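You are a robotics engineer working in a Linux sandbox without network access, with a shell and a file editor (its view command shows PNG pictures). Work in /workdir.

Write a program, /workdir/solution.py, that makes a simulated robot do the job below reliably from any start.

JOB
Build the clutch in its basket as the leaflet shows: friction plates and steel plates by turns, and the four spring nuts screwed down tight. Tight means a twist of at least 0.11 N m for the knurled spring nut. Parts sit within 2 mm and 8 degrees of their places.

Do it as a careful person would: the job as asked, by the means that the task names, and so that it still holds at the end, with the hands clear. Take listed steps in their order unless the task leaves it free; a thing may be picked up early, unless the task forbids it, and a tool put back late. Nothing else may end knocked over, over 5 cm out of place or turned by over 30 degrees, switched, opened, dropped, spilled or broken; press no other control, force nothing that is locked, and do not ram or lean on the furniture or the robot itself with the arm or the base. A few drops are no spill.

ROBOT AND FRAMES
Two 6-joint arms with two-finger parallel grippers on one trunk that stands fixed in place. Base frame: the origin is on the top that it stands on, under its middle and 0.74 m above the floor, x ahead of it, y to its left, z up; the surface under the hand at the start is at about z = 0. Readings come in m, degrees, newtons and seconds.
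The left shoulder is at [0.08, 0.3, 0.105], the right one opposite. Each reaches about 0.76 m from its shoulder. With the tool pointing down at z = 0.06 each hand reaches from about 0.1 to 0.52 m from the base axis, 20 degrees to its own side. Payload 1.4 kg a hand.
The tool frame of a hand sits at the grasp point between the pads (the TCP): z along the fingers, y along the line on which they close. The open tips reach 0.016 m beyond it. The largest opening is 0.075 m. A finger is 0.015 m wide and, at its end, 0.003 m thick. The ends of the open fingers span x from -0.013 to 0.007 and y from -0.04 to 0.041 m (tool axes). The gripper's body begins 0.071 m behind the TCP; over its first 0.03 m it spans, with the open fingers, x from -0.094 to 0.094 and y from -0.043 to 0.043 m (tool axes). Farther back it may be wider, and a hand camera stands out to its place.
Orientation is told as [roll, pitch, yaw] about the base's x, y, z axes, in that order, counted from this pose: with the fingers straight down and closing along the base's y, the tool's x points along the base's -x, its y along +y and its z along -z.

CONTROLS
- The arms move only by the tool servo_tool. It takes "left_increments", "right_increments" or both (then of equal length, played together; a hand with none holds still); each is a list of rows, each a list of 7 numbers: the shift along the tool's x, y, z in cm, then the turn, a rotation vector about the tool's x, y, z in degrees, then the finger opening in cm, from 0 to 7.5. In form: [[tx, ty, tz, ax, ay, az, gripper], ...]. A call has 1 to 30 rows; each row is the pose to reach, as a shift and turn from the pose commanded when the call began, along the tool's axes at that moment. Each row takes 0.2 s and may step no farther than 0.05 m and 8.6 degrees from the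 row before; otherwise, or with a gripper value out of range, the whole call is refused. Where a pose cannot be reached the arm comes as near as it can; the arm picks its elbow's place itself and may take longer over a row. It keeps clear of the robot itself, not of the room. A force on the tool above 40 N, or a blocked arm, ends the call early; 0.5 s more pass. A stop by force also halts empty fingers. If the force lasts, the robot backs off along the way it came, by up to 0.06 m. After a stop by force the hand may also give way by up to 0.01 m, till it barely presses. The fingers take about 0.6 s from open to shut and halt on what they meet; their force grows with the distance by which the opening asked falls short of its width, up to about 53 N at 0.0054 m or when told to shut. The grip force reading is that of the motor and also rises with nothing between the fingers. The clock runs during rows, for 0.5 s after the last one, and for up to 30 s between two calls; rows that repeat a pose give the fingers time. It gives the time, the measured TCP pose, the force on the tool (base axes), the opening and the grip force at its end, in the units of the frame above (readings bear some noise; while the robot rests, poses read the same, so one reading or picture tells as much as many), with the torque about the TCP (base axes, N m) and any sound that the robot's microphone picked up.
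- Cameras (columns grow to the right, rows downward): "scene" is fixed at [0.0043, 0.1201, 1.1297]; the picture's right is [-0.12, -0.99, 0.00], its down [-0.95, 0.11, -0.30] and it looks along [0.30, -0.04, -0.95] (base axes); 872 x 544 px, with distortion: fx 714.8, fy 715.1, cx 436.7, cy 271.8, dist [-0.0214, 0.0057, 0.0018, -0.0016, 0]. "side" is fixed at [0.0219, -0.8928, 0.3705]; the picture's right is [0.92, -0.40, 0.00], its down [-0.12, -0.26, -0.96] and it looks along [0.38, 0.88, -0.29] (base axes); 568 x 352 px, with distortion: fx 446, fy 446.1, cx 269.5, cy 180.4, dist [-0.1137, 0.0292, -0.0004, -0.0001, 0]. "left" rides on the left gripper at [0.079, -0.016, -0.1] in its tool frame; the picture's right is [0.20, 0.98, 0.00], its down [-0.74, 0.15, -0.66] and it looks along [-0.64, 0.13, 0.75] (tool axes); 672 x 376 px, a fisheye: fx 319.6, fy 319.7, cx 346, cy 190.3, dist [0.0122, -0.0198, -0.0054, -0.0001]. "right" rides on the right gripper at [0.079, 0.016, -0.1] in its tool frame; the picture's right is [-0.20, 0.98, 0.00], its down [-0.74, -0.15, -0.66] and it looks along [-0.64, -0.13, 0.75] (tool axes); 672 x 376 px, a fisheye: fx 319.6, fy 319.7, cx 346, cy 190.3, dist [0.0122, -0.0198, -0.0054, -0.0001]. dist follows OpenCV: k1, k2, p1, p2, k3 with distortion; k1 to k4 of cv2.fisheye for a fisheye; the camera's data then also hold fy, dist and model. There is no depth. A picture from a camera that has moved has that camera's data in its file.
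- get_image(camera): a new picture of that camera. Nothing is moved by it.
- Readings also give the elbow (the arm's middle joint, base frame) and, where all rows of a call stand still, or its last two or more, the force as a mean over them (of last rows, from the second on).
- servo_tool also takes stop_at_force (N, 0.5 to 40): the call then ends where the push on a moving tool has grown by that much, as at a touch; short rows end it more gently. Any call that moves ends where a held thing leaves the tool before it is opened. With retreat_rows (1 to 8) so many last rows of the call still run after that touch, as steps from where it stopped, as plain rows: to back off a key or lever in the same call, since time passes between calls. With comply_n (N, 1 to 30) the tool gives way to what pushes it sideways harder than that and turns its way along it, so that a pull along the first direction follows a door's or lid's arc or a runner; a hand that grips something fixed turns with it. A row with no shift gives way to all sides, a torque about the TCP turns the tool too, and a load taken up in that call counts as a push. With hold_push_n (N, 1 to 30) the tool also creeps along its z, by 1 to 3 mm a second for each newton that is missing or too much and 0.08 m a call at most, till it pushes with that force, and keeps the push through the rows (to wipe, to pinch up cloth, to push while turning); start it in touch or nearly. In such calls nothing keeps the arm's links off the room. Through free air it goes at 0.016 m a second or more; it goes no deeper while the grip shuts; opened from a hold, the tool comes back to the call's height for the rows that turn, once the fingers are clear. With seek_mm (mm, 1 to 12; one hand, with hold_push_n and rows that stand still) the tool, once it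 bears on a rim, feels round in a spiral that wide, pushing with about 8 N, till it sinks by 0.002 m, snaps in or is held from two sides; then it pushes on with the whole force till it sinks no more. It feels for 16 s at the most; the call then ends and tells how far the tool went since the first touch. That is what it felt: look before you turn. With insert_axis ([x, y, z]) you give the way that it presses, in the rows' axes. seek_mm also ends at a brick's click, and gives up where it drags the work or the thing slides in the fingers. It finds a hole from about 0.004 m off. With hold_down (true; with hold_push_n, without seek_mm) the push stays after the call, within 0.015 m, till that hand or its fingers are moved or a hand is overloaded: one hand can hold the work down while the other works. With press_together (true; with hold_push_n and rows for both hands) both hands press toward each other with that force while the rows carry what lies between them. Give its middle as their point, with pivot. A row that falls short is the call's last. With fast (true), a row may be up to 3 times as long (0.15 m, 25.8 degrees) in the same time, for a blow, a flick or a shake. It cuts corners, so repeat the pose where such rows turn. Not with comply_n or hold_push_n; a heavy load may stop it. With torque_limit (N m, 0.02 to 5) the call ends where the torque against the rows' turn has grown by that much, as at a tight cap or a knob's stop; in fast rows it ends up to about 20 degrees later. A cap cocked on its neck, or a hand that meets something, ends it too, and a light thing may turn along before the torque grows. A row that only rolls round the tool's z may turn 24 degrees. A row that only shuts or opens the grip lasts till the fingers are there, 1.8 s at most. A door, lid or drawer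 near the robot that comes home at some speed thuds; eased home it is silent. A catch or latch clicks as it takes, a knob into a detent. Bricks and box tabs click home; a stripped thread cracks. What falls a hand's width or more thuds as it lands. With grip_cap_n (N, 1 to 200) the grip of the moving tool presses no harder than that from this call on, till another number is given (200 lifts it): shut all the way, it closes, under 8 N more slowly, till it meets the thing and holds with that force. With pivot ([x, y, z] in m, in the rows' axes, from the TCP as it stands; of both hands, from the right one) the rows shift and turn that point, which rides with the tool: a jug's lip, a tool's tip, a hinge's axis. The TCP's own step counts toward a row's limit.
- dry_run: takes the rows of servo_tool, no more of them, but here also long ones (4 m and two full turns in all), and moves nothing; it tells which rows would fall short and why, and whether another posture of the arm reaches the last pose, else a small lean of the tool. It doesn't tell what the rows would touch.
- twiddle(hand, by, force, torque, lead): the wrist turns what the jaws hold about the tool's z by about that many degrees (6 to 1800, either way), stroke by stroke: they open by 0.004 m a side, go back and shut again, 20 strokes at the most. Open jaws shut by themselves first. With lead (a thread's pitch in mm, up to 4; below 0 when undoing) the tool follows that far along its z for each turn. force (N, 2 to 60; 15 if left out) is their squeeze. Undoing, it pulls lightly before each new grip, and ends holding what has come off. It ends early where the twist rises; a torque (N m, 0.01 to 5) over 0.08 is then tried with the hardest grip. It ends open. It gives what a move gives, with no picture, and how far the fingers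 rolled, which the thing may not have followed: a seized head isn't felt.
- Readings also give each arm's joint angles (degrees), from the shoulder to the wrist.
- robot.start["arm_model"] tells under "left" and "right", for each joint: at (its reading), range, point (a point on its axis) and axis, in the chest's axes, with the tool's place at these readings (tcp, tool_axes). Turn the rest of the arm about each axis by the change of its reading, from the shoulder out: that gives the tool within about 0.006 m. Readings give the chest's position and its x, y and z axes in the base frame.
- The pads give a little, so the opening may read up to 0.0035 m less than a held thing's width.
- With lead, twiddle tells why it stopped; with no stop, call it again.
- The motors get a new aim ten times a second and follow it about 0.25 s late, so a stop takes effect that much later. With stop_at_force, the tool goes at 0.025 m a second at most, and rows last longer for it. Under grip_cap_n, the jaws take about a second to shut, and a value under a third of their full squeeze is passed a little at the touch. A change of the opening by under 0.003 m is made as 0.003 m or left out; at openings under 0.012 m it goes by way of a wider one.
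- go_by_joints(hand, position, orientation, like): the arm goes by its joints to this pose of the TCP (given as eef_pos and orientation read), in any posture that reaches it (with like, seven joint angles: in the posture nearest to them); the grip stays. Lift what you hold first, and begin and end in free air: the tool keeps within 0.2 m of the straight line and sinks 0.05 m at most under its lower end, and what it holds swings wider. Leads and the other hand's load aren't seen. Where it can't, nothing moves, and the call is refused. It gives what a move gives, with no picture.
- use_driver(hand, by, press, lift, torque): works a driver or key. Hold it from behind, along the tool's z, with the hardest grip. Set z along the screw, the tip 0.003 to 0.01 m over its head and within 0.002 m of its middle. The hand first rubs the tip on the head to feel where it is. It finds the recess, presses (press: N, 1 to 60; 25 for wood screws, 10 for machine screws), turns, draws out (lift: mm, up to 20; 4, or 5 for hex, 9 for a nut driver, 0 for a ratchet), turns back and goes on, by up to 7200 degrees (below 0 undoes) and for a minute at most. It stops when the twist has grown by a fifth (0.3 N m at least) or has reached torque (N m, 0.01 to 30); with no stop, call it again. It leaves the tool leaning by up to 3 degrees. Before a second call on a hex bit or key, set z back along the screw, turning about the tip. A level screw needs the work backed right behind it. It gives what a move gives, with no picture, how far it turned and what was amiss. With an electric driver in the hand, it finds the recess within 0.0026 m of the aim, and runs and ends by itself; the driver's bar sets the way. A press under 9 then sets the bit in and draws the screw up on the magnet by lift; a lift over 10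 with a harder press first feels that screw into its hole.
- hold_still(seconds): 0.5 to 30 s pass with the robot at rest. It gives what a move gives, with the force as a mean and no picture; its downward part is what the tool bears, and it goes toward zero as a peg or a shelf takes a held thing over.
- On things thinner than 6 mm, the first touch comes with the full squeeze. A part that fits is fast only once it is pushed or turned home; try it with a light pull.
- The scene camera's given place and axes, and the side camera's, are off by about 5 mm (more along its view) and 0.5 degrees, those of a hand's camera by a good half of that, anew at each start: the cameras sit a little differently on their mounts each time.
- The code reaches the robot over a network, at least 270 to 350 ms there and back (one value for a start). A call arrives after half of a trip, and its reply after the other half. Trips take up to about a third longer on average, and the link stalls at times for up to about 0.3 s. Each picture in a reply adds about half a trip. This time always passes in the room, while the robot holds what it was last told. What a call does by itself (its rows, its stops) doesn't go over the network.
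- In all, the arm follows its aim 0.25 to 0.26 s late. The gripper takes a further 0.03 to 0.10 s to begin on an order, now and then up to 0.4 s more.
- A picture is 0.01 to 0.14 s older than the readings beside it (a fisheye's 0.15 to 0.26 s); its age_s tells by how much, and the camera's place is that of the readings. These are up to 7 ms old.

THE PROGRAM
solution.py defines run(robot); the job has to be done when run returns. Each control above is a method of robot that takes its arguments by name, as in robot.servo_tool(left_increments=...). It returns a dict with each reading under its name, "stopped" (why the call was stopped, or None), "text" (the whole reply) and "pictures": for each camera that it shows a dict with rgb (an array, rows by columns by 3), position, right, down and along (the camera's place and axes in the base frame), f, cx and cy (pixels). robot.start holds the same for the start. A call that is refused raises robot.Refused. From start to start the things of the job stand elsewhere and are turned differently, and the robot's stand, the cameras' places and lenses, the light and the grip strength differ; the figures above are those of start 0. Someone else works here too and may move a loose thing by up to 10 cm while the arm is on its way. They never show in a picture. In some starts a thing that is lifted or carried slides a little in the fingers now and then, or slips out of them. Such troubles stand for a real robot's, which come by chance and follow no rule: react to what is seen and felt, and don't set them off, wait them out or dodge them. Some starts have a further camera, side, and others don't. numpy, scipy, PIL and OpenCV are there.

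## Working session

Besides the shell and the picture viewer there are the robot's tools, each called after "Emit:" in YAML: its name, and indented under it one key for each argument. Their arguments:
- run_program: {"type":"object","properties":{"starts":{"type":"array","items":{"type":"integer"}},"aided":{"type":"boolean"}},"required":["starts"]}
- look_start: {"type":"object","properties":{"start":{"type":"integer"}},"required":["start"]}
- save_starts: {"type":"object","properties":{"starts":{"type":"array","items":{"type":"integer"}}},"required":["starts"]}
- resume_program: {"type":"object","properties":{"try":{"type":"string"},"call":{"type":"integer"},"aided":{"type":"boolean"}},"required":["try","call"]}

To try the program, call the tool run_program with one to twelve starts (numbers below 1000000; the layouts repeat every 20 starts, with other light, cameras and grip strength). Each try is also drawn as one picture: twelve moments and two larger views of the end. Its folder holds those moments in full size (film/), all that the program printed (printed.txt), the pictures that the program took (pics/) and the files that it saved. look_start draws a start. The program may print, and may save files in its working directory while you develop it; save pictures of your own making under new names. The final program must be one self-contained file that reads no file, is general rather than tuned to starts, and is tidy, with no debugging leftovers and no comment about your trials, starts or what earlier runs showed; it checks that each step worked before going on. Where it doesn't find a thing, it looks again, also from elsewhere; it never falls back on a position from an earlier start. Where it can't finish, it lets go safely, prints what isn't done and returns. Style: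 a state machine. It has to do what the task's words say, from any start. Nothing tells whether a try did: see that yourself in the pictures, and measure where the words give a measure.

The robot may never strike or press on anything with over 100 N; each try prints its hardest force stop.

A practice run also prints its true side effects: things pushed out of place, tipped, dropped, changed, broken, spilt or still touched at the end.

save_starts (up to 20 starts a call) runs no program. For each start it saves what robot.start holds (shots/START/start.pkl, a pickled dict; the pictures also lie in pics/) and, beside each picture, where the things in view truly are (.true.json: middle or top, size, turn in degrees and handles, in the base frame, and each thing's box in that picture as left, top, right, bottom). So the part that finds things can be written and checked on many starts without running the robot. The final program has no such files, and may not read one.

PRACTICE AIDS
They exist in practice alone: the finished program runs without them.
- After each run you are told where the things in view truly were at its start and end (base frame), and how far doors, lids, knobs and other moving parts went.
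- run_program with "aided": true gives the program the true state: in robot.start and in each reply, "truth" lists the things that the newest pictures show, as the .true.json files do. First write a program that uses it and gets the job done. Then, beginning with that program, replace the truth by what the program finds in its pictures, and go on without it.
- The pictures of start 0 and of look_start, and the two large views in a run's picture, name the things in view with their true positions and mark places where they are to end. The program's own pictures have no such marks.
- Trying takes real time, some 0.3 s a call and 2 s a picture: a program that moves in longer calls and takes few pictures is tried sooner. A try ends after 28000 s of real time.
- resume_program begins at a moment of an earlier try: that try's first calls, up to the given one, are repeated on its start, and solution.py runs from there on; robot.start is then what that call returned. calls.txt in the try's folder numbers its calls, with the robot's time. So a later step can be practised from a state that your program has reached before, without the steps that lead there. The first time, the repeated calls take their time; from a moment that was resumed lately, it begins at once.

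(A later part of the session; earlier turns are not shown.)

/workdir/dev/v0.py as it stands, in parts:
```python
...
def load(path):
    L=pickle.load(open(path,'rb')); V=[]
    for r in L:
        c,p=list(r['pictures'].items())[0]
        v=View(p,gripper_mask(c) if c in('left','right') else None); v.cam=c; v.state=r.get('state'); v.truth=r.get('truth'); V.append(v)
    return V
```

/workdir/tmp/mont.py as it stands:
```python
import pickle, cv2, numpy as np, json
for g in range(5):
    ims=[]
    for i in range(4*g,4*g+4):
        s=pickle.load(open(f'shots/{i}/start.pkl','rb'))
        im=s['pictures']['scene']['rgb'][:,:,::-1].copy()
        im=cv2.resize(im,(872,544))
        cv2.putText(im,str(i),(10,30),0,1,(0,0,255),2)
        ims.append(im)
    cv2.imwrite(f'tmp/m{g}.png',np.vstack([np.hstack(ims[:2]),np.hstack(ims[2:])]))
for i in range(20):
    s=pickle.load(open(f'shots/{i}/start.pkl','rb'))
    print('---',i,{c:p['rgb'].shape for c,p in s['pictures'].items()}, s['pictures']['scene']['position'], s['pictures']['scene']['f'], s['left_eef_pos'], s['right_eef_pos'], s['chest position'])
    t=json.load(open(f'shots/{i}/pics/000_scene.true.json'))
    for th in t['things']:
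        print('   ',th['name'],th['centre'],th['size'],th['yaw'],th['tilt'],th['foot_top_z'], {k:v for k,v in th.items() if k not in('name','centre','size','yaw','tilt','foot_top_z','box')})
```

View /workdir/tmp/a.png

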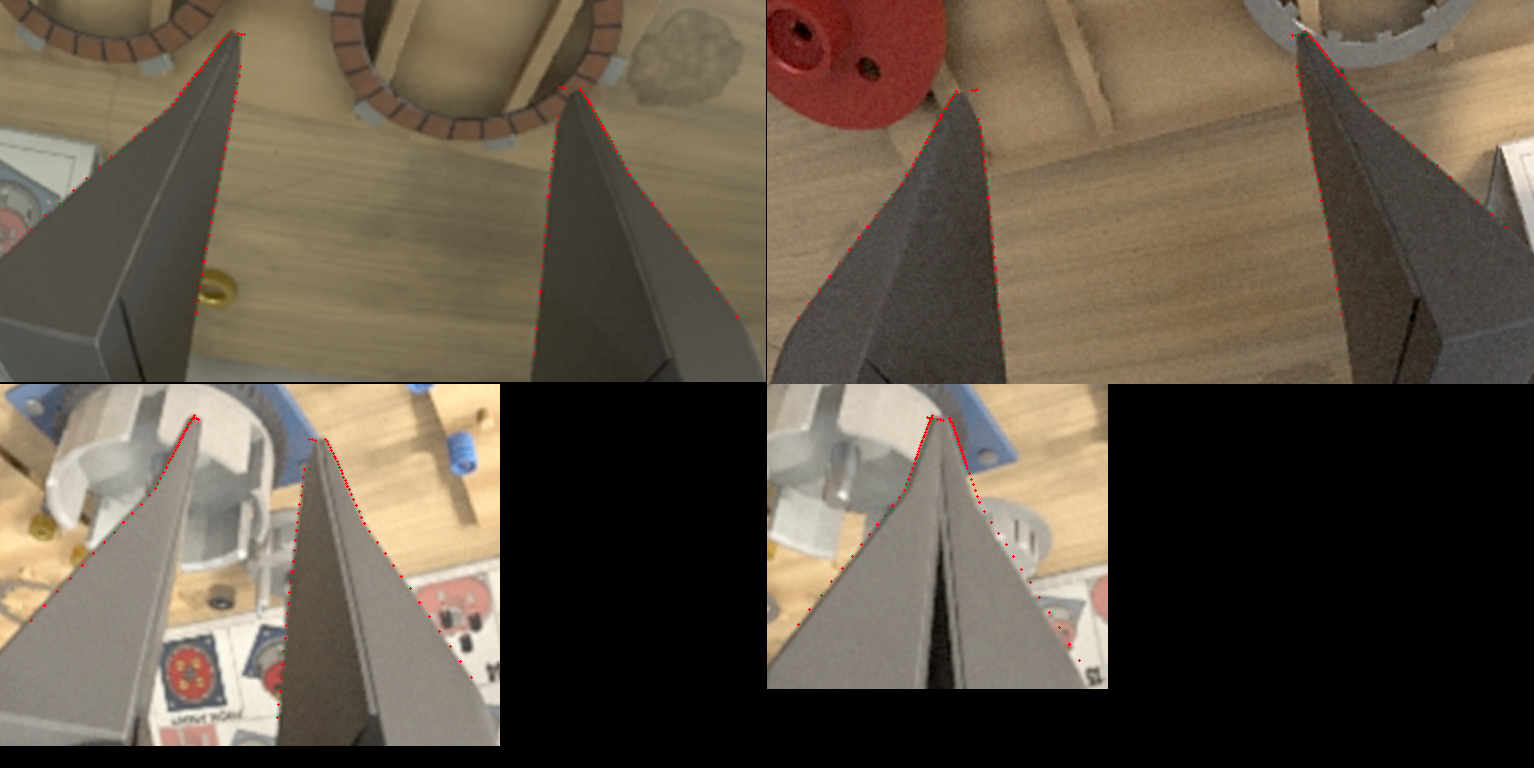

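```bash
cd /workdir; ls; ls dev runs; wc -l dev/*.py; cat dev/lib0.py dev/kin.py
```

```text
dev
pics
runs
shots
solution.py
start0
tmp
dev:
cal1.py
fing0.py
fing1.py
geo1.py
geo2.py
geofit.py
kin.py
lib0.py
mont.py
obs1.py
obs_003_start0.pkl
obs_004_start5.pkl
obs_005_start5.pkl
par.pkl
shapes0.py
v0.py

runs:
002_start13
003_start0
004_start5
005_start5
   39 dev/cal1.py
   20 dev/fing0.py
   54 dev/fing1.py
   16 dev/geo1.py
   30 dev/geo2.py
   49 dev/geofit.py
   38 dev/kin.py
   37 dev/lib0.py
   14 dev/mont.py
   23 dev/obs1.py
   61 dev/shapes0.py
  136 dev/v0.py
  517 total
import numpy as np, pickle, time
from scipy.spatial.transform import Rotation as Rot
R0=np.diag([-1.,1,-1])
def ori(rpy): return Rot.from_euler('xyz',rpy,degrees=True).as_matrix()@R0
LOG=[]; STEPS=[]; QUIET=True
class Arm:
    def __init__(s,robot,side):
        s.robot=robot; s.side=side; s.take(robot.start)
        s.cp=np.array([0.4,0.3 if side=='left' else -0.3,0.13]); s.cp=s.p.copy(); s.cR=R0.copy(); s.g=7.5
    def take(s,r):
        s.r=r; s.p=np.array(r[s.side+'_eef_pos']); s.R=ori(r[s.side+'_orientation'])
    def go(s,p,R,g=None,step=0.03,extra=0,**kw):
        p=np.array(p,float)
        if g is not None: s.g=g
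        d=s.cR.T@(p-s.cp); w=Rot.from_matrix(s.cR.T@R).as_rotvec(degrees=True)
        n=int(min(30,max(1,np.ceil(np.linalg.norm(d)/step),np.ceil(np.linalg.norm(w)/7))))
        rows=[[*(d*100*k/n),*(w*k/n),s.g] for k in range(1,n+1)]
        rows+= [rows[-1]]*min(extra,30-n)
        rows=[[float(x) for x in r] for r in rows]
        t=time.time()
        r=s.robot.servo_tool(**{s.side+'_increments':rows},**kw)
        s.cp=p; s.cR=R; s.take(r)
        if np.linalg.norm(s.p-p)>0.02:
            print('SHORT',[l for l in r['text'].split('\n') if not l.startswith(('left_','right_','chest'))],r['stopped']); s.cp=s.p.copy(); s.cR=s.R.copy()
        STEPS.append((s.side,p,R,{k:v for k,v in r.items() if k not in('text','truth')}))
        if not QUIET: print(s.side,'go',p.round(4),'err mm',((s.p-p)*1000).round(1),'deg',Rot.from_matrix(s.R@R.T).as_rotvec(degrees=True).round(1),'F',r[s.side+'_wrist_force'],'q',r[s.side+'_joint angles'],'t',r['time'],r['stopped'],list(r['pictures']),round(time.time()-t,2))
        return r
    def look(s,cam=None):
        t=time.time()
        r=s.robot.get_image(camera=cam or s.side)
        r['state']=s.r; LOG.append(r)
        return r
def aim(side,target,lean,yaw=None):
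    base=np.array([0.06,0.3 if side=='left' else -0.3])
    az=np.degrees(np.arctan2(*(np.array(target[:2])-base)[::-1]))
    yaw=az if yaw is None else yaw
    return Rot.from_euler('z',az,degrees=True).as_matrix()@Rot.from_euler('y',-lean,degrees=True).as_matrix()@Rot.from_euler('z',yaw-az,degrees=True).as_matrix()@R0
import pickle, numpy as np
from scipy.spatial.transform import Rotation as Rot
s=pickle.load(open('/workdir/shots/0/start.pkl','rb'))
class Kin:
    def __init__(s,m,chest):
        idx=[0,1,3,4,5,6]
        s.at=np.radians(np.array(m['at'])[idx]); s.rng=np.radians(np.array(m['range'])[idx])
        s.pt=np.array(m['point'])[idx]+chest; s.ax=np.array(m['axis'])[idx]; s.ax/=np.linalg.norm(s.ax,axis=1)[:,None]
        s.tcp=np.array(m['tcp'])+chest; s.R=Rot.from_matrix(np.array(m['tool_axes']).T).as_matrix()
    def fk(s,q):
        R=np.eye(3); t=np.zeros(3); P=[];A=[]
        for i in range(6):
            P.append(R@s.pt[i]+t); A.append(R@s.ax[i])
            Ri=Rot.from_rotvec(s.ax[i]*(q[i]-s.at[i])).as_matrix()
            t=t+R@(s.pt[i]-Ri@s.pt[i]); R=R@Ri
        return R@s.tcp+t,R@s.R,np.array(P),np.array(A)
    def ik(s,p,R,q=None):
        q=s.at.copy() if q is None else q.copy()
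        for it in range(100):
            pp,RR,P,A=s.fk(q)
            e=np.r_[p-pp,0.2*Rot.from_matrix(R@RR.T).as_rotvec()]
            if np.linalg.norm(e)<1e-5: break
            J=np.vstack([np.cross(A,pp-P).T,0.2*A.T])
            dq=np.linalg.solve(J.T@J+1e-5*np.eye(6),J.T@e)
            q=q+dq*min(1,0.4/np.abs(dq).max())
        return q,np.linalg.norm(e)
R0=np.diag([-1.,1,-1])
if __name__=='__main__':
    k=Kin(s['arm_model']['left'],np.array(s['chest position']))
    for pitch in (0,-15,-30):
      print('pitch',pitch)
      for z in (0.01,0.06,0.1,0.14,0.18,0.22,0.26):
        row=[]
        for r in (0.08,0.12,0.16,0.2,0.25,0.3,0.35,0.4,0.45,0.5,0.55,0.6):
            q,e=k.ik(np.array([0.06+r,0.3,z]),Rot.from_euler('y',pitch,degrees=True).as_matrix()@R0)
            ok=e<1e-4 and np.all(q>k.rng[:,0]) and np.all(q<k.rng[:,1])
            row.append(('%4.0f/%3.0f/%3.0f'%tuple(np.degrees(q[1:4])))+(' ' if ok else 'X'))
        print(z,' '.join(row))
```

```bash
cd /workdir; cat dev/v0.py dev/shapes0.py dev/geo2.py; python3 -c "
import pickle;print(pickle.load(open('dev/par.pkl','rb')))"
```

```text
import numpy as np, cv2, pickle
from scipy.spatial.transform import Rotation as Rot
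def T_of(R,p):
    T=np.eye(4); T[:3,:3]=R; T[:3,3]=p; return T
def inv(T): return T_of(T[:3,:3].T,-T[:3,:3].T@T[:3,3])
def xf(T,P): return P@T[:3,:3].T+T[:3,3]
def exp6(d): return T_of(Rot.from_rotvec(d[3:]).as_matrix(),d[:3])
def log6(T): return np.r_[T[:3,3],Rot.from_matrix(T[:3,:3]).as_rotvec()]
def pose(x,y,z,yaw=0): return T_of(Rot.from_euler('z',yaw,degrees=True).as_matrix(),[x,y,z])
class View:
    def __init__(s,p,mask=None):
        s.rgb=p['rgb']; s.fx=p['f']; s.fy=p.get('fy',p['f']); s.cx=p['cx']; s.cy=p['cy']; s.d=np.array(p['dist']); s.fish=p['model']=='fisheye'
        s.T=T_of(Rot.from_matrix(np.array([p['right'],p['down'],p['along']]).T).as_matrix(),np.array(p['position'])*1000)
        s.im=cv2.GaussianBlur(np.sqrt(s.rgb.astype(np.float32)+10)*22,(0,0),0.6)
        s.h,s.w=s.rgb.shape[:2]
        s.ok=np.ones((s.h,s.w),np.uint8) if mask is None else mask
    def proj(s,P):
        x,y,z=P[...,0],P[...,1],P[...,2]; d=s.d
        if s.fish:
            r=np.hypot(x,y)+1e-9; t=np.arctan2(r,z); t2=t*t
            k=t*(1+t2*(d[0]+t2*(d[1]+t2*(d[2]+t2*d[3]))))/r; u,v=x*k,y*k
        else:
            x=x/z;y=y/z; r2=x*x+y*y; k=1+r2*(d[0]+r2*(d[1]+r2*d[4]))
            u=x*k+2*d[2]*x*y+d[3]*(r2+2*x*x); v=y*k+d[2]*(r2+2*y*y)+2*d[3]*x*y
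        return np.stack([u*s.fx+s.cx,v*s.fy+s.cy],-1)
    def ray(s,uv):
        uv=np.array(uv,float).reshape(-1,1,2); K=np.array([[s.fx,0,s.cx],[0,s.fy,s.cy],[0,0,1]])
        n=(cv2.fisheye.undistortPoints(uv,K,s.d) if s.fish else cv2.undistortPoints(uv,K,s.d)).reshape(-1,2)
        r=np.c_[n,np.ones(len(n))]; return r/np.linalg.norm(r,axis=1)[:,None]
    def omaps(s):
        if not hasattr(s,'_om'):
            im=cv2.GaussianBlur(s.im,(0,0),0.8)
            gx=cv2.Sobel(im,cv2.CV_32F,1,0)/8; gy=cv2.Sobel(im,cv2.CV_32F,0,1)/8
            a=(gx*gx).sum(2); b=(gx*gy).sum(2); c=(gy*gy).sum(2); M=[]
            for k in range(8):
                t=k*np.pi/8; C,S=np.cos(t),np.sin(t)
                e=a*C*C+2*b*C*S+c*S*S
                M.append(cv2.GaussianBlur((e/(a+c+25))**2,(0,0),1.2))
            M=np.array(M); s._om=M-M.mean(0)
        return s._om
class Shape:
    def __init__(s,step=2.0): s.P=[];s.D=[];s.tag=[];s.cyl=[];s.sol=[];s.step=step
    def line(s,a,b,tag='',n=None):
        a=np.array(a,float);b=np.array(b,float); n=n or 6
        for t in (np.arange(n)+.5)/n: s.P.append(a+(b-a)*t); s.D.append((b-a)/np.linalg.norm(b-a)); s.tag.append(tag)
    def arc(s,r,z,n,c=(0,0),a0=0,a1=360,tag=''):
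        for t in np.radians(a0+(a1-a0)*(np.arange(n)+.5)/n):
            s.P.append([c[0]+r*np.cos(t),c[1]+r*np.sin(t),z]); s.D.append([-np.sin(t),np.cos(t),0]); s.tag.append(tag)
    def side(s,r,z0,z1,n,c=(0,0),r1=None,tag=''): s.cyl.append((c,r,r if r1 is None else r1,z0,z1,n,tag))
    def solid(s,r0,r1,z0,z1,c=(0,0),sec=None): s.sol.append((c,r0,r1,z0,z1,sec))
    def edges(s,eye):
        P=list(s.P);D=list(s.D);tag=list(s.tag)
        for c,r0,r1,z0,z1,n,tg in s.cyl:
            v=eye[:2]-c; d=np.hypot(*v); a=np.arctan2(v[1],v[0])
            q=np.clip((r0+(r1-r0)*(eye[2]-z0)/(z1-z0))/d,-.999,.999)
            for sg in (1,-1):
                t=a+sg*np.arccos(q); u=np.array([np.cos(t),np.sin(t)])
                A=np.r_[c+u*r0,z0];B=np.r_[c+u*r1,z1]
                for f in (np.arange(n)+.5)/n: P.append(A+(B-A)*f); D.append((B-A)/np.linalg.norm(B-A)); tag.append(tg)
        return np.array(P),np.array(D),np.array(tag)
    def inside(s,Q,m=0.25):
        ins=np.zeros(Q.shape[:-1],bool)
        for c,r0,r1,z0,z1,sec in s.sol:
            x=Q[...,0]-c[0];y=Q[...,1]-c[1]; r=np.hypot(x,y)
            i=(r<r1-m)&(r>r0+m if r0 else True)&(Q[...,2]>z0+m)&(Q[...,2]<z1-m)
            if sec:
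                n,ph,hw,keep=sec; a=(np.arctan2(y,x)-np.radians(ph)+np.pi/n)%(2*np.pi/n)-np.pi/n; w=np.abs(r*np.sin(a))
                i&=(w<hw-m) if keep else (w>hw+m)
            ins|=i
        return ins
    def visible(s,P,eye):
        d=eye-P; d/=np.linalg.norm(d,axis=1)[:,None]
        t=np.r_[np.arange(.6,6,.6),np.arange(6,130,1.5)]
        return ~s.inside(P[:,None]+d[:,None]*t[:,None]).any(1)
def samples(v,sh,Tco,sel=None):
    eye=inv(Tco)[:3,3]; P,D,tag=sh.edges(eye)
    uv=v.proj(xf(Tco,P)); t=v.proj(xf(Tco,P+D*.1))-uv; ln=np.linalg.norm(t,axis=1); t/=ln[:,None]+1e-9
    if sel is None:
        sel=sh.visible(P,eye)&(uv[:,0]>4)&(uv[:,0]<v.w-5)&(uv[:,1]>4)&(uv[:,1]<v.h-5)&(ln>0.03*v.fx/np.linalg.norm(eye))
        iu=np.clip(uv.round().astype(int),0,[v.w-1,v.h-1]); sel&=v.ok[iu[:,1],iu[:,0]]>0
    return P[sel],uv[sel],np.c_[-t[:,1],t[:,0]][sel],sel,tag[sel]
def match(v,uv,n,R):
    o=np.arange(-np.ceil(R)-2,np.ceil(R)+2.01,.5); t=np.c_[n[:,1],-n[:,0]]; st=0
    for k in (-1,0,1):
        q=(uv[:,None]+n[:,None]*o[:,None]+k*t[:,None]).astype(np.float32)
        st=st+cv2.remap(v.im,q[...,0],q[...,1],cv2.INTER_CUBIC,borderMode=cv2.BORDER_REPLICATE)/3
    g=np.linalg.norm(st[:,2:]-st[:,:-2],axis=2); o=o[1:-1]
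    a,b,c=g[:,:-2],g[:,1:-1],g[:,2:]; pk=(b>=a)&(b>c); off=o[1:-1]+.25*(a-c)/np.minimum(a-2*b+c,-1e-6)
    s=b*b/(b*b+100); sc=np.where(pk&(np.abs(off)<=R),s*np.exp(-(off/R)**2),0); j=sc.argmax(1); i=np.arange(len(j))
    return np.where(sc[i,j]>0,off[i,j],0),np.where(sc[i,j]>0,s[i,j],0)
def jac(v,Tco,P,n):
    uv=v.proj(xf(Tco,P)); G=np.stack([((v.proj(xf(Tco,P+e*.01))-uv)*n).sum(1)/.01 for e in np.eye(3)],1)
    return np.c_[G,np.cross(P,G)]
def refine(v,sh,Tco,sig,Rs=(6,4,3,2,2,1.5,1.5)):
    T0=Tco; W=np.diag(1/np.array(sig,float)**2)
    for R in Rs:
        P,uv,n,sel,tag=samples(v,sh,Tco)
        if len(P)<8: return Tco,0,None
        off,s=match(v,uv,n,R); J=jac(v,Tco,P,n); e0=log6(inv(T0)@Tco); d=np.zeros(6)
        for it in range(4):
            r=off-J@d; w=s/(1+(r/(.3*R))**2)
            H=(J.T*w)@J; d=np.linalg.solve(H+W,(J.T*w)@off-W@e0)
        Tco=Tco@exp6(d)
    return Tco,float(np.mean(s*np.exp(-r*r/.8))),H
def search(v,sh,Tco,rad,step,dzs=(0,),yaws=(0,),top=4):
    M=v.omaps(); g=np.arange(-rad,rad+.01,step); G=np.stack(np.meshgrid(g,g),-1).reshape(-1,2); out=[]
    for dz in dzs:
        for yaw in yaws:
            T=Tco@pose(0,0,dz,yaw); P,uv,n,sel,_=samples(v,sh,T)
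            if len(P)<8: continue
            k=max(1,len(P)//200); P=P[::k];n=n[::k]
            b=np.round(np.arctan2(n[:,1],n[:,0])/(np.pi/8)).astype(int)%8
            q=v.proj(xf(T,P)[None]+(G@T[:3,:2].T)[:,None]).round().astype(int)
            sc=M[b[None],np.clip(q[...,1],0,v.h-1),np.clip(q[...,0],0,v.w-1)].mean(1); j=sc.argmax()
            out.append((sc[j],T@pose(*G[j],0)))
    out.sort(key=lambda a:-a[0]); return out[:top]
def draw(v,items,scale=3,crop=True,gamma=.7):
    im=cv2.resize((255*(v.rgb[:,:,::-1]/255.)**gamma).astype(np.uint8),None,fx=scale,fy=scale,interpolation=cv2.INTER_CUBIC); U=[]
    for sh,T in items:
        P,uv,n,sel,_=samples(v,sh,T); U.append(uv)
        for p in (uv+.5)*scale-.5: cv2.circle(im,(int(round(p[0])),int(round(p[1]))),1,(0,0,255) ,-1)
    if crop:
        U=np.vstack(U)*scale; a=np.maximum(U.min(0)-30,0).astype(int); b=(U.max(0)+30).astype(int); im=im[a[1]:b[1],a[0]:b[0]]
    return im
def gripper_mask(side,h=376,w=672):
    m=np.ones((h,w),np.uint8)
    if side=='left': polys=[[(258,120),(263,128),(232,330),(340,330),(352,308),(402,308),(425,152),(436,152),(520,270),(540,330),(500,376),(160,376),(120,265),(150,225),(225,160)]]
    else: polys=[[(258,150),(272,165),(287,310),(340,310),(350,345),(462,330),(428,120),(440,120),(475,162),(575,255),(530,376),(145,330),(160,275),(215,205)]]
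    cv2.fillPoly(m,[np.array(p) for p in polys],0)
    return cv2.erode(m,np.ones((9,9),np.uint8))
def load(path):
    L=pickle.load(open(path,'rb')); V=[]
    for r in L:
        c,p=list(r['pictures'].items())[0]
        v=View(p,gripper_mask(c) if c in('left','right') else None); v.cam=c; v.state=r.get('state'); v.truth=r.get('truth'); V.append(v)
    return V
from v0 import *
def rz(a,p):
    a=np.radians(a); return [p[0]*np.cos(a)-p[1]*np.sin(a),p[0]*np.sin(a)+p[1]*np.cos(a),p[2]]
PAR={'basket':dict(bz=6,ro=61,ri=56.5,top=70,ch=66,rt=59,floor=22,sw=7.5,sr=8,st=62,str=6,sc=57,bolt=62),
 'hub':dict(fr=53,fz=3,dr=38,dz=25,sr=43,sw=5,sz=21,br=14,bz=34,bi=8.5,pc=27.5,pr=4.5,pz=54,tr=2.5,tz=64),
 'friction':dict(ro=55,ri=44.5,t=3,tr=60,tw=5),
 'steel':dict(ro=53,ri=44.5,t=2,tr=40,tw=3.5),
 'press':dict(ro=53,t=5,br=17,bi=13.5,bz=24,pc=27.5,hr=5.2,fl=12)}
def basket(p):
    s=Shape()
    for a in range(0,360,90): s.line(rz(a,(75,-75,p['bz'])),rz(a,(75,75,p['bz'])),'base',30)
    for k in range(6):
        a=60*k; 
        for r,z,tg in ((p['ro'],p['top'],'ro'),(p['rt'],p['top'],'rt'),(p['ri'],p['ch'],'ri'),(p['ri'],p['floor'],'floor')):
            h=np.degrees(np.arcsin((p['sw']+2)/r)); s.arc(r,z,14,a0=a+h,a1=a+60-h,tag=tg)
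        for sg in (1,-1):
            for r in (p['ro'],p['ri']):
                x=np.sqrt(r*r-p['sw']**2); s.line(rz(a,(x,sg*p['sw'],p['floor']+2)),rz(a,(x,sg*p['sw'],p['ch']-2)),'slot',10)
    s.side(p['sr'],p['floor'],p['sc'],10,tag='shaft'); s.arc(p['str'],p['st'],16,tag='st')
    s.solid(0,p['ro'],0,p['floor']); s.solid(0,66,0,16); s.solid(p['ri'],p['ro'],0,p['ch'],sec=(6,0,p['sw'],False)); s.solid(p['rt'],p['ro'],0,p['top'],sec=(6,0,p['sw'],False))
    s.solid(0,p['sr'],0,p['sc']); s.solid(0,p['str'],0,p['st'])
    return s
def hub(p):
    s=Shape()
    s.arc(p['fr'],p['fz'],80,tag='fl'); s.solid(0,p['fr'],0,p['fz']); s.solid(0,p['dr'],0,p['dz']); s.solid(0,p['sr'],0,p['sz'],sec=(12,15,p['sw'],True))
    for k in range(12):
        a=15+30*k
        for sg in (1,-1): s.line(rz(a,(p['sr'],sg*p['sw'],p['fz']+1)),rz(a,(p['sr'],sg*p['sw'],p['sz']-1)),'spl',5)
        s.line(rz(a,(p['sr'],-p['sw'],p['fz'])),rz(a,(p['sr'],p['sw'],p['fz'])),'splf',3)
        s.arc(p['dr'],p['dz'],3,a0=a+9,a1=a+21,tag='dr')
    s.arc(p['br'],p['bz'],30,tag='br'); s.arc(p['bi'],p['bz'],24,tag='bi'); s.arc(p['br'],p['dz'],24,tag='bf'); s.side(p['br'],p['dz'],p['bz'],3); s.solid(p['bi'],p['br'],0,p['bz'])
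    for k in range(4):
        c=np.array(rz(45+90*k,(p['pc'],0,0))[:2])
        s.side(p['pr'],p['dz'],p['pz'],10,c,tag='post'); s.arc(p['pr'],p['pz'],10,c,tag='pt'); s.arc(p['pr'],p['dz'],10,c,tag='pf'); s.side(p['tr'],p['pz'],p['tz']-2,4,c,tag='th'); s.arc(p['tr']*.6,p['tz'],6,c,tag='tt')
        s.solid(0,p['pr'],0,p['pz'],c); s.solid(0,p['tr'],0,p['tz']-2,c)
    return s
def friction(p):
    s=Shape(); t=p['t']
    for k in range(6):
        a=60*k
        s.arc(p['ro'],t,14,a0=a+8,a1=a+52,tag='ro')
        s.line(rz(a,(p['tr'],-p['tw'],t)),rz(a,(p['tr'],p['tw'],t)),'tab',4)
        for sg in(1,-1): s.line(rz(a,(p['ro']-1,sg*p['tw'],t)),rz(a,(p['tr'],sg*p['tw'],t)),'tabs',3)
    s.arc(p['ri'],t,80,tag='ri')
    return s
def steel(p):
    s=Shape(); t=p['t']
    s.arc(p['ro'],t,100,tag='ro')
    for k in range(12):
        a=30*k+p.get('ph',0)
        s.arc(p['ri'],t,5,a0=a+7,a1=a+23,tag='ri')
        s.line(rz(a,(p['tr'],-p['tw'],t)),rz(a,(p['tr'],p['tw'],t)),'tab',3)
        for sg in(1,-1): s.line(rz(a,(p['ri']-.5,sg*p['tw'],t)),rz(a,(p['tr']+.5,sg*p['tw'],t)),'tabs',2)
    return s
def press(p):
    s=Shape()
    s.arc(p['ro'],p['t'],100,tag='ro'); s.arc(p['ro'],0,100,tag='ro0'); s.solid(0,p['ro'],0,p['t']); s.solid(p['bi'],p['br'],0,p['bz']); s.solid(0,p['br'],0,p['fl'])
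    s.arc(p['br'],p['bz'],30,tag='br'); s.arc(p['bi'],p['bz'],30,tag='bi'); s.arc(p['br'],p['t'],30,tag='bf'); s.side(p['br'],p['t'],p['bz'],5); s.arc(p['bi'],p['fl'],24,tag='fl')
    for k in range(4): s.arc(p['hr'],p['t'],14,rz(45+90*k,(p['pc'],0,0))[:2],tag='hole')
    return s
MK=dict(basket=basket,hub=hub,friction=friction,steel=steel,press=press)
from geofit import *
def basket(p):
    s=Shape()
    for a in range(0,360,90):
        s.line(rz(a,(75,-75,p['bz'])),rz(a,(75,75,p['bz'])),'base',24); 
        s.arc(p['br'],p['bt'],10,rz(a,(p['bolt'],p['bolt'],0))[:2],tag='bolt')
    s.arc(p['fr'],p['fz'],60,tag='fr')
    for k in range(6):
        a=60*k
        for r,z,w,tg in ((p['ro'],p['top'],p['sw2'],'ro'),(p['rt'],p['top'],p['sw2'],'rt'),(p['ri'],p['ch'],p['sw'],'ri'),(p['ri'],p['floor'],p['sw'],'floor')):
            h=np.degrees(np.arcsin(w/r)); h0=np.degrees(np.arcsin(p['sw']/r)); A=[a+h,a+h0+(60-2*h0)/3,a+60-h0-(60-2*h0)/3,a+60-h]
            for j in range(3): s.line(rz(A[j],(r,0,z)),rz(A[j+1],(r,0,z)),tg,4)
        for sg in (1,-1):
            for r,w,tg in ((p['ro'],p['swo'],'sloto'),(p['ri'],p['sw'],'sloti')):
                x=np.sqrt(r*r-w**2); s.line(rz(a,(x,sg*w,p['floor']+2)),rz(a,(x,sg*w,p['ch']-2)),tg,8)
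    s.side(p['sr'],p['floor'],p['sc'],10,tag='shaft'); s.arc(p['str'],p['st'],16,tag='st'); s.side(p['sr'],p['sc'],p['st'],3,r1=p['str'],tag='cone'); s.arc(p['sr'],p['floor'],16,tag='sf')
    s.solid(0,p['ro'],0,p['floor']); s.solid(0,68,14,24); s.solid(p['ri']+.4,p['ro']-.4,0,p['ch'],sec=(6,0,p['sw']+.3,False)); s.solid(p['rt'],p['ro']-.4,0,p['top'],sec=(6,0,p['sw2'],False))
    s.solid(0,p['sr'],0,p['sc']); s.solid(0,p['str'],0,p['st'])
    return s
if __name__=='__main__':
    V=load('/workdir/runs/005_start5/log.pkl'); U=load('/workdir/runs/003_start0/log.pkl')
    par=dict(bz=10,ro=62,ri=55.5,top=70,ch=66,rt=59,floor=30,sw=7.5,swo=7.8,sw2=9.5,sr=8.5,st=70,str=6.3,sc=64,bolt=62,br=5,bt=12,fr=62,fz=24)
    for rep in range(2):
        sh=basket(par); VT=init(V,[0,1,2,3,4,5,6,7,8,29,30,31,32,33],sh,pose(310,60,0,-90))+init(U,[5,6,7,8,20,19],sh,pose(310,60,0,-90))
        par,Ts=shapefit(basket,par,[k for k in par if k!='top'],VT,Rs=(4,3,2,2,1.5,1.5,1.5))
    sh=basket(par)
    for (v,_),T in zip(VT,Ts):
        Tw=pose(310,60,0,-90); E=Tw@inv(T)@inv(v.T)
        print(round(refine(v,sh,T,[10,10,10,.1,.1,.1],(1.5,))[1],2),(Tw@inv(T))[:3,3]-v.T[:3,3],np.degrees(log6(E)[3:]))
    mont([draw(VT[j][0],[(sh,Ts[j])],2.4) for j in (5,13,-2)],3,'/workdir/tmp/a.png')
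{'basket': {'bz': np.float64(10.07802096380501), 'ro': np.float64(62.05661894925885), 'ri': np.float64(55.69796570222327), 'top': np.float64(68.40846850791175), 'ch': np.float64(65.38350942271315), 'rt': np.float64(58.803396712110015), 'floor': np.float64(30.034002139948505), 'sw': np.float64(7.4782378333131865), 'sr': np.float64(8.585819535724248), 'st': 70, 'str': np.float64(6.799271093363776), 'sc': np.float64(64.99994000180935), 'bolt': 62}, 'hub': {'fr': 53, 'fz': np.float64(4.383307543103222), 'dr': np.float64(37.650788115998516), 'dz': np.float64(25.43917478110026), 'sr': np.float64(40.95192051503426), 'sw': np.float64(5.690646550798871), 'sz': np.float64(21.00197120607053), 'br': np.float64(13.022865882047071), 'bz': np.float64(36.164524104476335), 'bi': np.float64(8.676258088239999), 'pc': np.float64(29.050661937910643), 'pr': np.float64(4.937591046153272), 'pz': np.float64(56.527041635522096), 'tr': np.float64(2.5474831129023947), 'tz': 64}, 'friction': {'ro': np.float64(53.33766219380121), 'ri': np.float64(42.279573258801285), 't': 3, 'tr': 60, 'tw': np.float64(6.47383383934472)}, 'steel': {'ro': 53, 'ri': np.float64(41.892181332066166), 't': 2, 'tr': np.float64(38.350925595552155), 'tw': np.float64(3.3537436320909886)}, 'press': {'ro': 53, 't': np.float64(7.859489838012065), 'br': np.float64(17.5652732977499), 'bi': np.float64(14.261185803181203), 'bz': 24, 'pc': np.float64(29.025678596649882), 'hr': np.float64(5.537818047875787), 'fl': np.float64(16.000959284768218)}}
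```

```bash
cd /workdir; cat dev/cal1.py dev/fing1.py dev/obs1.py dev/mont.py
```

```text
from v0 import *
from kin import Kin
from scipy.optimize import least_squares
np.set_printoptions(suppress=True,linewidth=200,precision=2)
def calib(obs,start,side,mode,show=False):
    st=pickle.load(open(f'/workdir/shots/{start}/start.pkl','rb')); K=Kin(st['arm_model'][side],np.array(st['chest position']))
    obs=[o for o in obs if o['cam']==side]; ks=sorted({o['k'] for o in obs})
    for o in obs:
        p,R,P,A=K.fk(np.radians(o['q'])); o['P']=P*1000;o['A']=A
        com=[(P[1]+P[2])/2,(P[2]+P[3])/2,P[4],(P[5]+p)/2]; ms=[1.5,1.0,.5,.9]; first=[1,2,3,5]
        o['tau']=np.array([sum(m*np.cross(c-P[j],[0,0,-9.8])@A[j] for c,m,f in zip(com,ms,first) if f>=j) for j in range(6)])
        w,U=np.linalg.eigh(o['H']); o['S']=(U*np.sqrt(w)).T
    def res(x,raw=False):
        out=[]
        for o in obs:
            dq=x[:6].copy(); q=np.radians(o['q'])
            if 'g' in mode: dq+=x[12:18]*o['tau']
            if 's' in mode: dq+=x[18:24]*(q-K.at)
            T=np.eye(4)
            if 'b' in mode: T=T_of(np.eye(3),o['P'][0])@exp6(x[24:30])@T_of(np.eye(3),-o['P'][0])
            for j in range(6):
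                R=Rot.from_rotvec(o['A'][j]*dq[j]).as_matrix(); T=T@T_of(R,o['P'][j]-R@o['P'][j])
            Tc=T@o['Tc']@exp6(x[6:12]); d=x[30+3*ks.index(o['k']):][:3]
            Tw=o['Tw']@pose(d[0],d[1],0,d[2]); e=log6(inv(o['T'])@inv(Tc)@Tw)
            out.append(np.r_[Tw[:3,:3]@e[:3],np.degrees(Tw[:3,:3]@e[3:])] if raw else np.r_[e[:3]/.4,e[3:]/.004])
        if raw: return np.array(out)
        return np.r_[np.concatenate(out),x/np.r_[[.05]*6,[3]*3,[.006]*3,[.02]*6,[.05]*6,[3]*3,[.01]*3,[.3,.3,.3]*len(ks)]]
    r=least_squares(res,np.zeros(30+3*len(ks)),loss='soft_l1',x_scale='jac'); x=r.x; e=res(x,True)
    print(start,side,mode,len(obs),'med',np.median(np.abs(e),0),'dq',np.degrees(x[:6]),'mount',x[6:9],np.degrees(x[9:12]))
    for m,a in (('g',12),('s',18)):
        if m in mode: print('     ',m,np.degrees(x[a:a+6]))
    if 'b' in mode: print('      b',x[24:27],np.degrees(x[27:30]))
    if show:
        for o,a in zip(obs,e): print(o['i'],o['name'][:8],o['q'],a)
if __name__=='__main__':
  for r,s in (('005_start5',5),('003_start0',0)):
    obs=pickle.load(open(f'obs_{r}.pkl','rb'))
    for side in('left','right'):
        for mode in('','g','gs','gb'): calib(obs,s,side,mode)
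from geofit import *
from lib0 import ori
def mount(v): 
    Tt=T_of(ori(v.state[v.cam+'_orientation']),np.array(v.state[v.cam+'_eef_pos'])*1000); return inv(Tt)@v.T
ZO=[14,8,2,-4,-14,-30,-48]; ZF=[14,4,-10,-28]
def fingers(p,w):
    s=Shape()
    for sg in(1,-1):
        O=[(p['x0']+p['xs']*(14-z)/60,sg*(w/2+p[f't{i}']),z) for i,z in enumerate(ZO)]
        for i in range(len(O)-1): s.line(O[i],O[i+1],'o',6)
        F=[(p[f'f{i}'],sg*(w/2+p['ft']+p['fs']*(14-z)/40),z) for i,z in enumerate(ZF)]
        if w>20 and (sg*p['side']>0 or w>45):
            for i in range(len(F)-1): s.line(F[i],F[i+1],'f',8)
        s.line((p['xt'],sg*(w/2+.3),p['zt']),(p['xt'],sg*(w/2+2.2),p['zt']),'tip',3)
    s.visible=lambda P,eye: np.ones(len(P),bool)
    return s
views=[]
for side in('left','right'):
    for i in range(20):
        s=pickle.load(open(f'/workdir/shots/{i}/start.pkl','rb')); v=View(s['pictures'][side]); v.cam=side; v.state=s; v.key=(side,i); views.append(v)
for r,st,idx in(('003_start0',0,[12,13,14,15,16,18]),('005_start5',5,[0,52,54,56,58,40,47])):
    L=load(f'/workdir/runs/{r}/log.pkl')
    for i in idx: v=L[i]; v.ok[:]=1; v.key=(v.cam,st); views.append(v)
for v,w in zip(views[40:46],[75,50,25,0,75,75]): v.state={v.cam+'_gripper_width':w/1000}
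for v in views: v.wd=v.state[v.cam+'_gripper_width']*1000
for v in views[46:]: print(v.key,v.wd,mount(v)[:3,3])
par=dict(x0=4,xs=6,t0=2.6,t1=3.6,t2=4.8,t3=6.5,t4=11,t5=18,t6=26,f0=-4,f1=-10,f2=-19,f3=-33,ft=0,fs=0,xt=0,zt=16)
keys=sorted({v.key for v in views}); M={}
for k in keys:
    sg=1 if k[0]=='left' else -1
    M[k]=T_of(Rot.from_matrix([[.203*sg,-.7382,-.6433],[.9792,.1531*sg,.1333*sg],[0,-.657,.7539]]).as_matrix(),[78.8,-16.45*sg,-100.3])
M0=dict(M)
mk=lambda p,v: fingers({**p,'side':1 if v.cam=='left' else -1},v.wd)
free=[k for k in par if k not in('xt',)]; m=len(free); N=m+6*len(keys); par0=dict(par)
for R in (16,12,10,8,6,5,4,3,3,2,2,1.5,1.5):
    rows=[]
    for v in views:
        T=inv(M[v.key]); sh=mk(par,v); P,uv,n,sel,tag=samples(v,sh,T); off,s=match(v,uv,n,R); J=np.zeros((len(P),N)); i=keys.index(v.key)
        J[:,m+6*i:m+6*i+6]=jac(v,T,P,n)
        for j,k in enumerate(free): J[:,j]=((samples(v,mk({**par,k:par[k]+.02},v),T,sel)[1]-uv)*n).sum(1)/.02
        rows.append((J,off,s,tag))
    J,off,s,tag=[np.concatenate(a) for a in zip(*rows)]
    W=np.r_[np.full(m,.02),np.tile(.3/np.array([2,2,2,.005,.005,.005])**2,len(keys))]; d=np.zeros(N)
    e0=np.r_[[par[k]-par0[k] for k in free],np.concatenate([log6(M0[k]@inv(M[k])) for k in keys])]
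    for it in range(5):
        r=off-J@d; w=s/(1+(r/(.3*R))**2); d=np.linalg.solve((J.T*w)@J+np.diag(W),(J.T*w)@off-W*e0)
    for j,k in enumerate(free): par[k]+=d[j]
    for i,k in enumerate(keys): M[k]=inv(inv(M[k])@exp6(d[m+6*i:m+6*i+6]))
print({k:round(float(x),2) for k,x in par.items()}); q=s*np.exp(-r*r/.8); print({str(t):round(float(q[tag==t].mean()),2) for t in set(tag)})
E=np.array([log6(M0[k]@inv(M[k])) for k in keys]); E[:,3:]*=57.3
print(E[:20].mean(0),E[:20].std(0),E[20:].mean(0),E[20:].std(0))
for k in [('left',0),('left',5),('right',0),('right',5)]:
    d=log6(inv(M0[k])@M[k]); print(k,d[:3],d[3:]*57.3)
mont([draw(v,[(mk(par,v),inv(M[v.key]))],2) for v in (views[3],views[25],views[42],views[43])],2,'/workdir/tmp/a.png')
from geo2 import *
import sys
P=pickle.load(open('par.pkl','rb'))
bp={'bz': 8.5, 'ro': 61.1, 'ri': 54.95, 'top': 70.0, 'ch': 66.9, 'rt': 58.0, 'floor': 32, 'sw': 7.4, 'swo': 7.4, 'sw2': 9.1, 'sr': 8.5, 'st': 69, 'str': 6.5, 'sc': 66, 'bolt': 60.0, 'br': 5.95, 'bt': 12.9, 'fr': 61.05, 'fz': 27.1}
SH={'clutch basket':(basket(bp),0),'clutch hub':(hub(P['hub']),0),'friction plate':(friction(P['friction']),17),'steel plate':(steel(P['steel']),17)}
def observe(path):
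    V=load(path); things=[t for t in V[0].truth if t['name'] in SH]; obs=[]; corr={}
    for i,v in enumerate(V):
        if v.cam not in('left','right') or v.state is None: continue
        if v.state[v.cam+'_gripper_width']<0.07: continue
        for k,t in enumerate(things):
            sh,z=SH[t['name']]; Tw=pose(t['centre'][0]*1000,t['centre'][1]*1000,z,t['yaw']); T0=inv(v.T)@Tw
            if np.linalg.norm(T0[:3,3])>300 or T0[2,3]<60: continue
            if len(samples(v,sh,T0)[0])<0.4*len(sh.P): continue
            c=search(v,sh,T0,27,1.5,(-10,-3,3,10),(-3,0,3),top=3)
            if not c: continue
            b=max((refine(v,sh,T,[10,10,10,.1,.1,.1]) for _,T in c),key=lambda a:a[1])
            b2=refine(v,sh,b[0],[10,10,10,.1,.1,.1])
            if b2[1]>0.58: obs.append(dict(i=i,k=k,cam=v.cam,T=b2[0],H=b2[2],sc=b2[1],Tc=v.T,q=np.array(v.state[v.cam+'_joint angles'])[[0,1,3,4,5,6]],Tw=Tw,name=t['name']))
    return obs
if __name__=='__main__':
    for r in sys.argv[1:]:
        o=observe(f'/workdir/runs/{r}/log.pkl'); pickle.dump(o,open(f'obs_{r}.pkl','wb')); print(r,len(o))
import sys,pickle,cv2,numpy as np
def mont(ims,cols,out,scale=1.0,labels=None):
    ims=[cv2.resize(i,None,fx=scale,fy=scale,interpolation=cv2.INTER_CUBIC if scale>1 else cv2.INTER_AREA) if scale!=1 else i.copy() for i in ims]
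    h=max(i.shape[0] for i in ims); w=max(i.shape[1] for i in ims)
    rows=(len(ims)+cols-1)//cols
    M=np.zeros((rows*h,cols*w,3),np.uint8)
    for k,i in enumerate(ims):
        i=np.ascontiguousarray(i)
        if labels: cv2.putText(i,str(labels[k]),(4,16),0,0.55,(0,255,255),2)
        M[k//cols*h:k//cols*h+i.shape[0],k%cols*w:k%cols*w+i.shape[1]]=i
    cv2.imwrite(out,M)
if __name__=='__main__':
    L=pickle.load(open(sys.argv[1],'rb')); idx=[int(a) for a in sys.argv[4].split(',')]
    mont([list(L[i]['pictures'].values())[0]['rgb'][:,:,::-1] for i in idx],int(sys.argv[2]),'/workdir/tmp/a.png',float(sys.argv[3]),idx)
```

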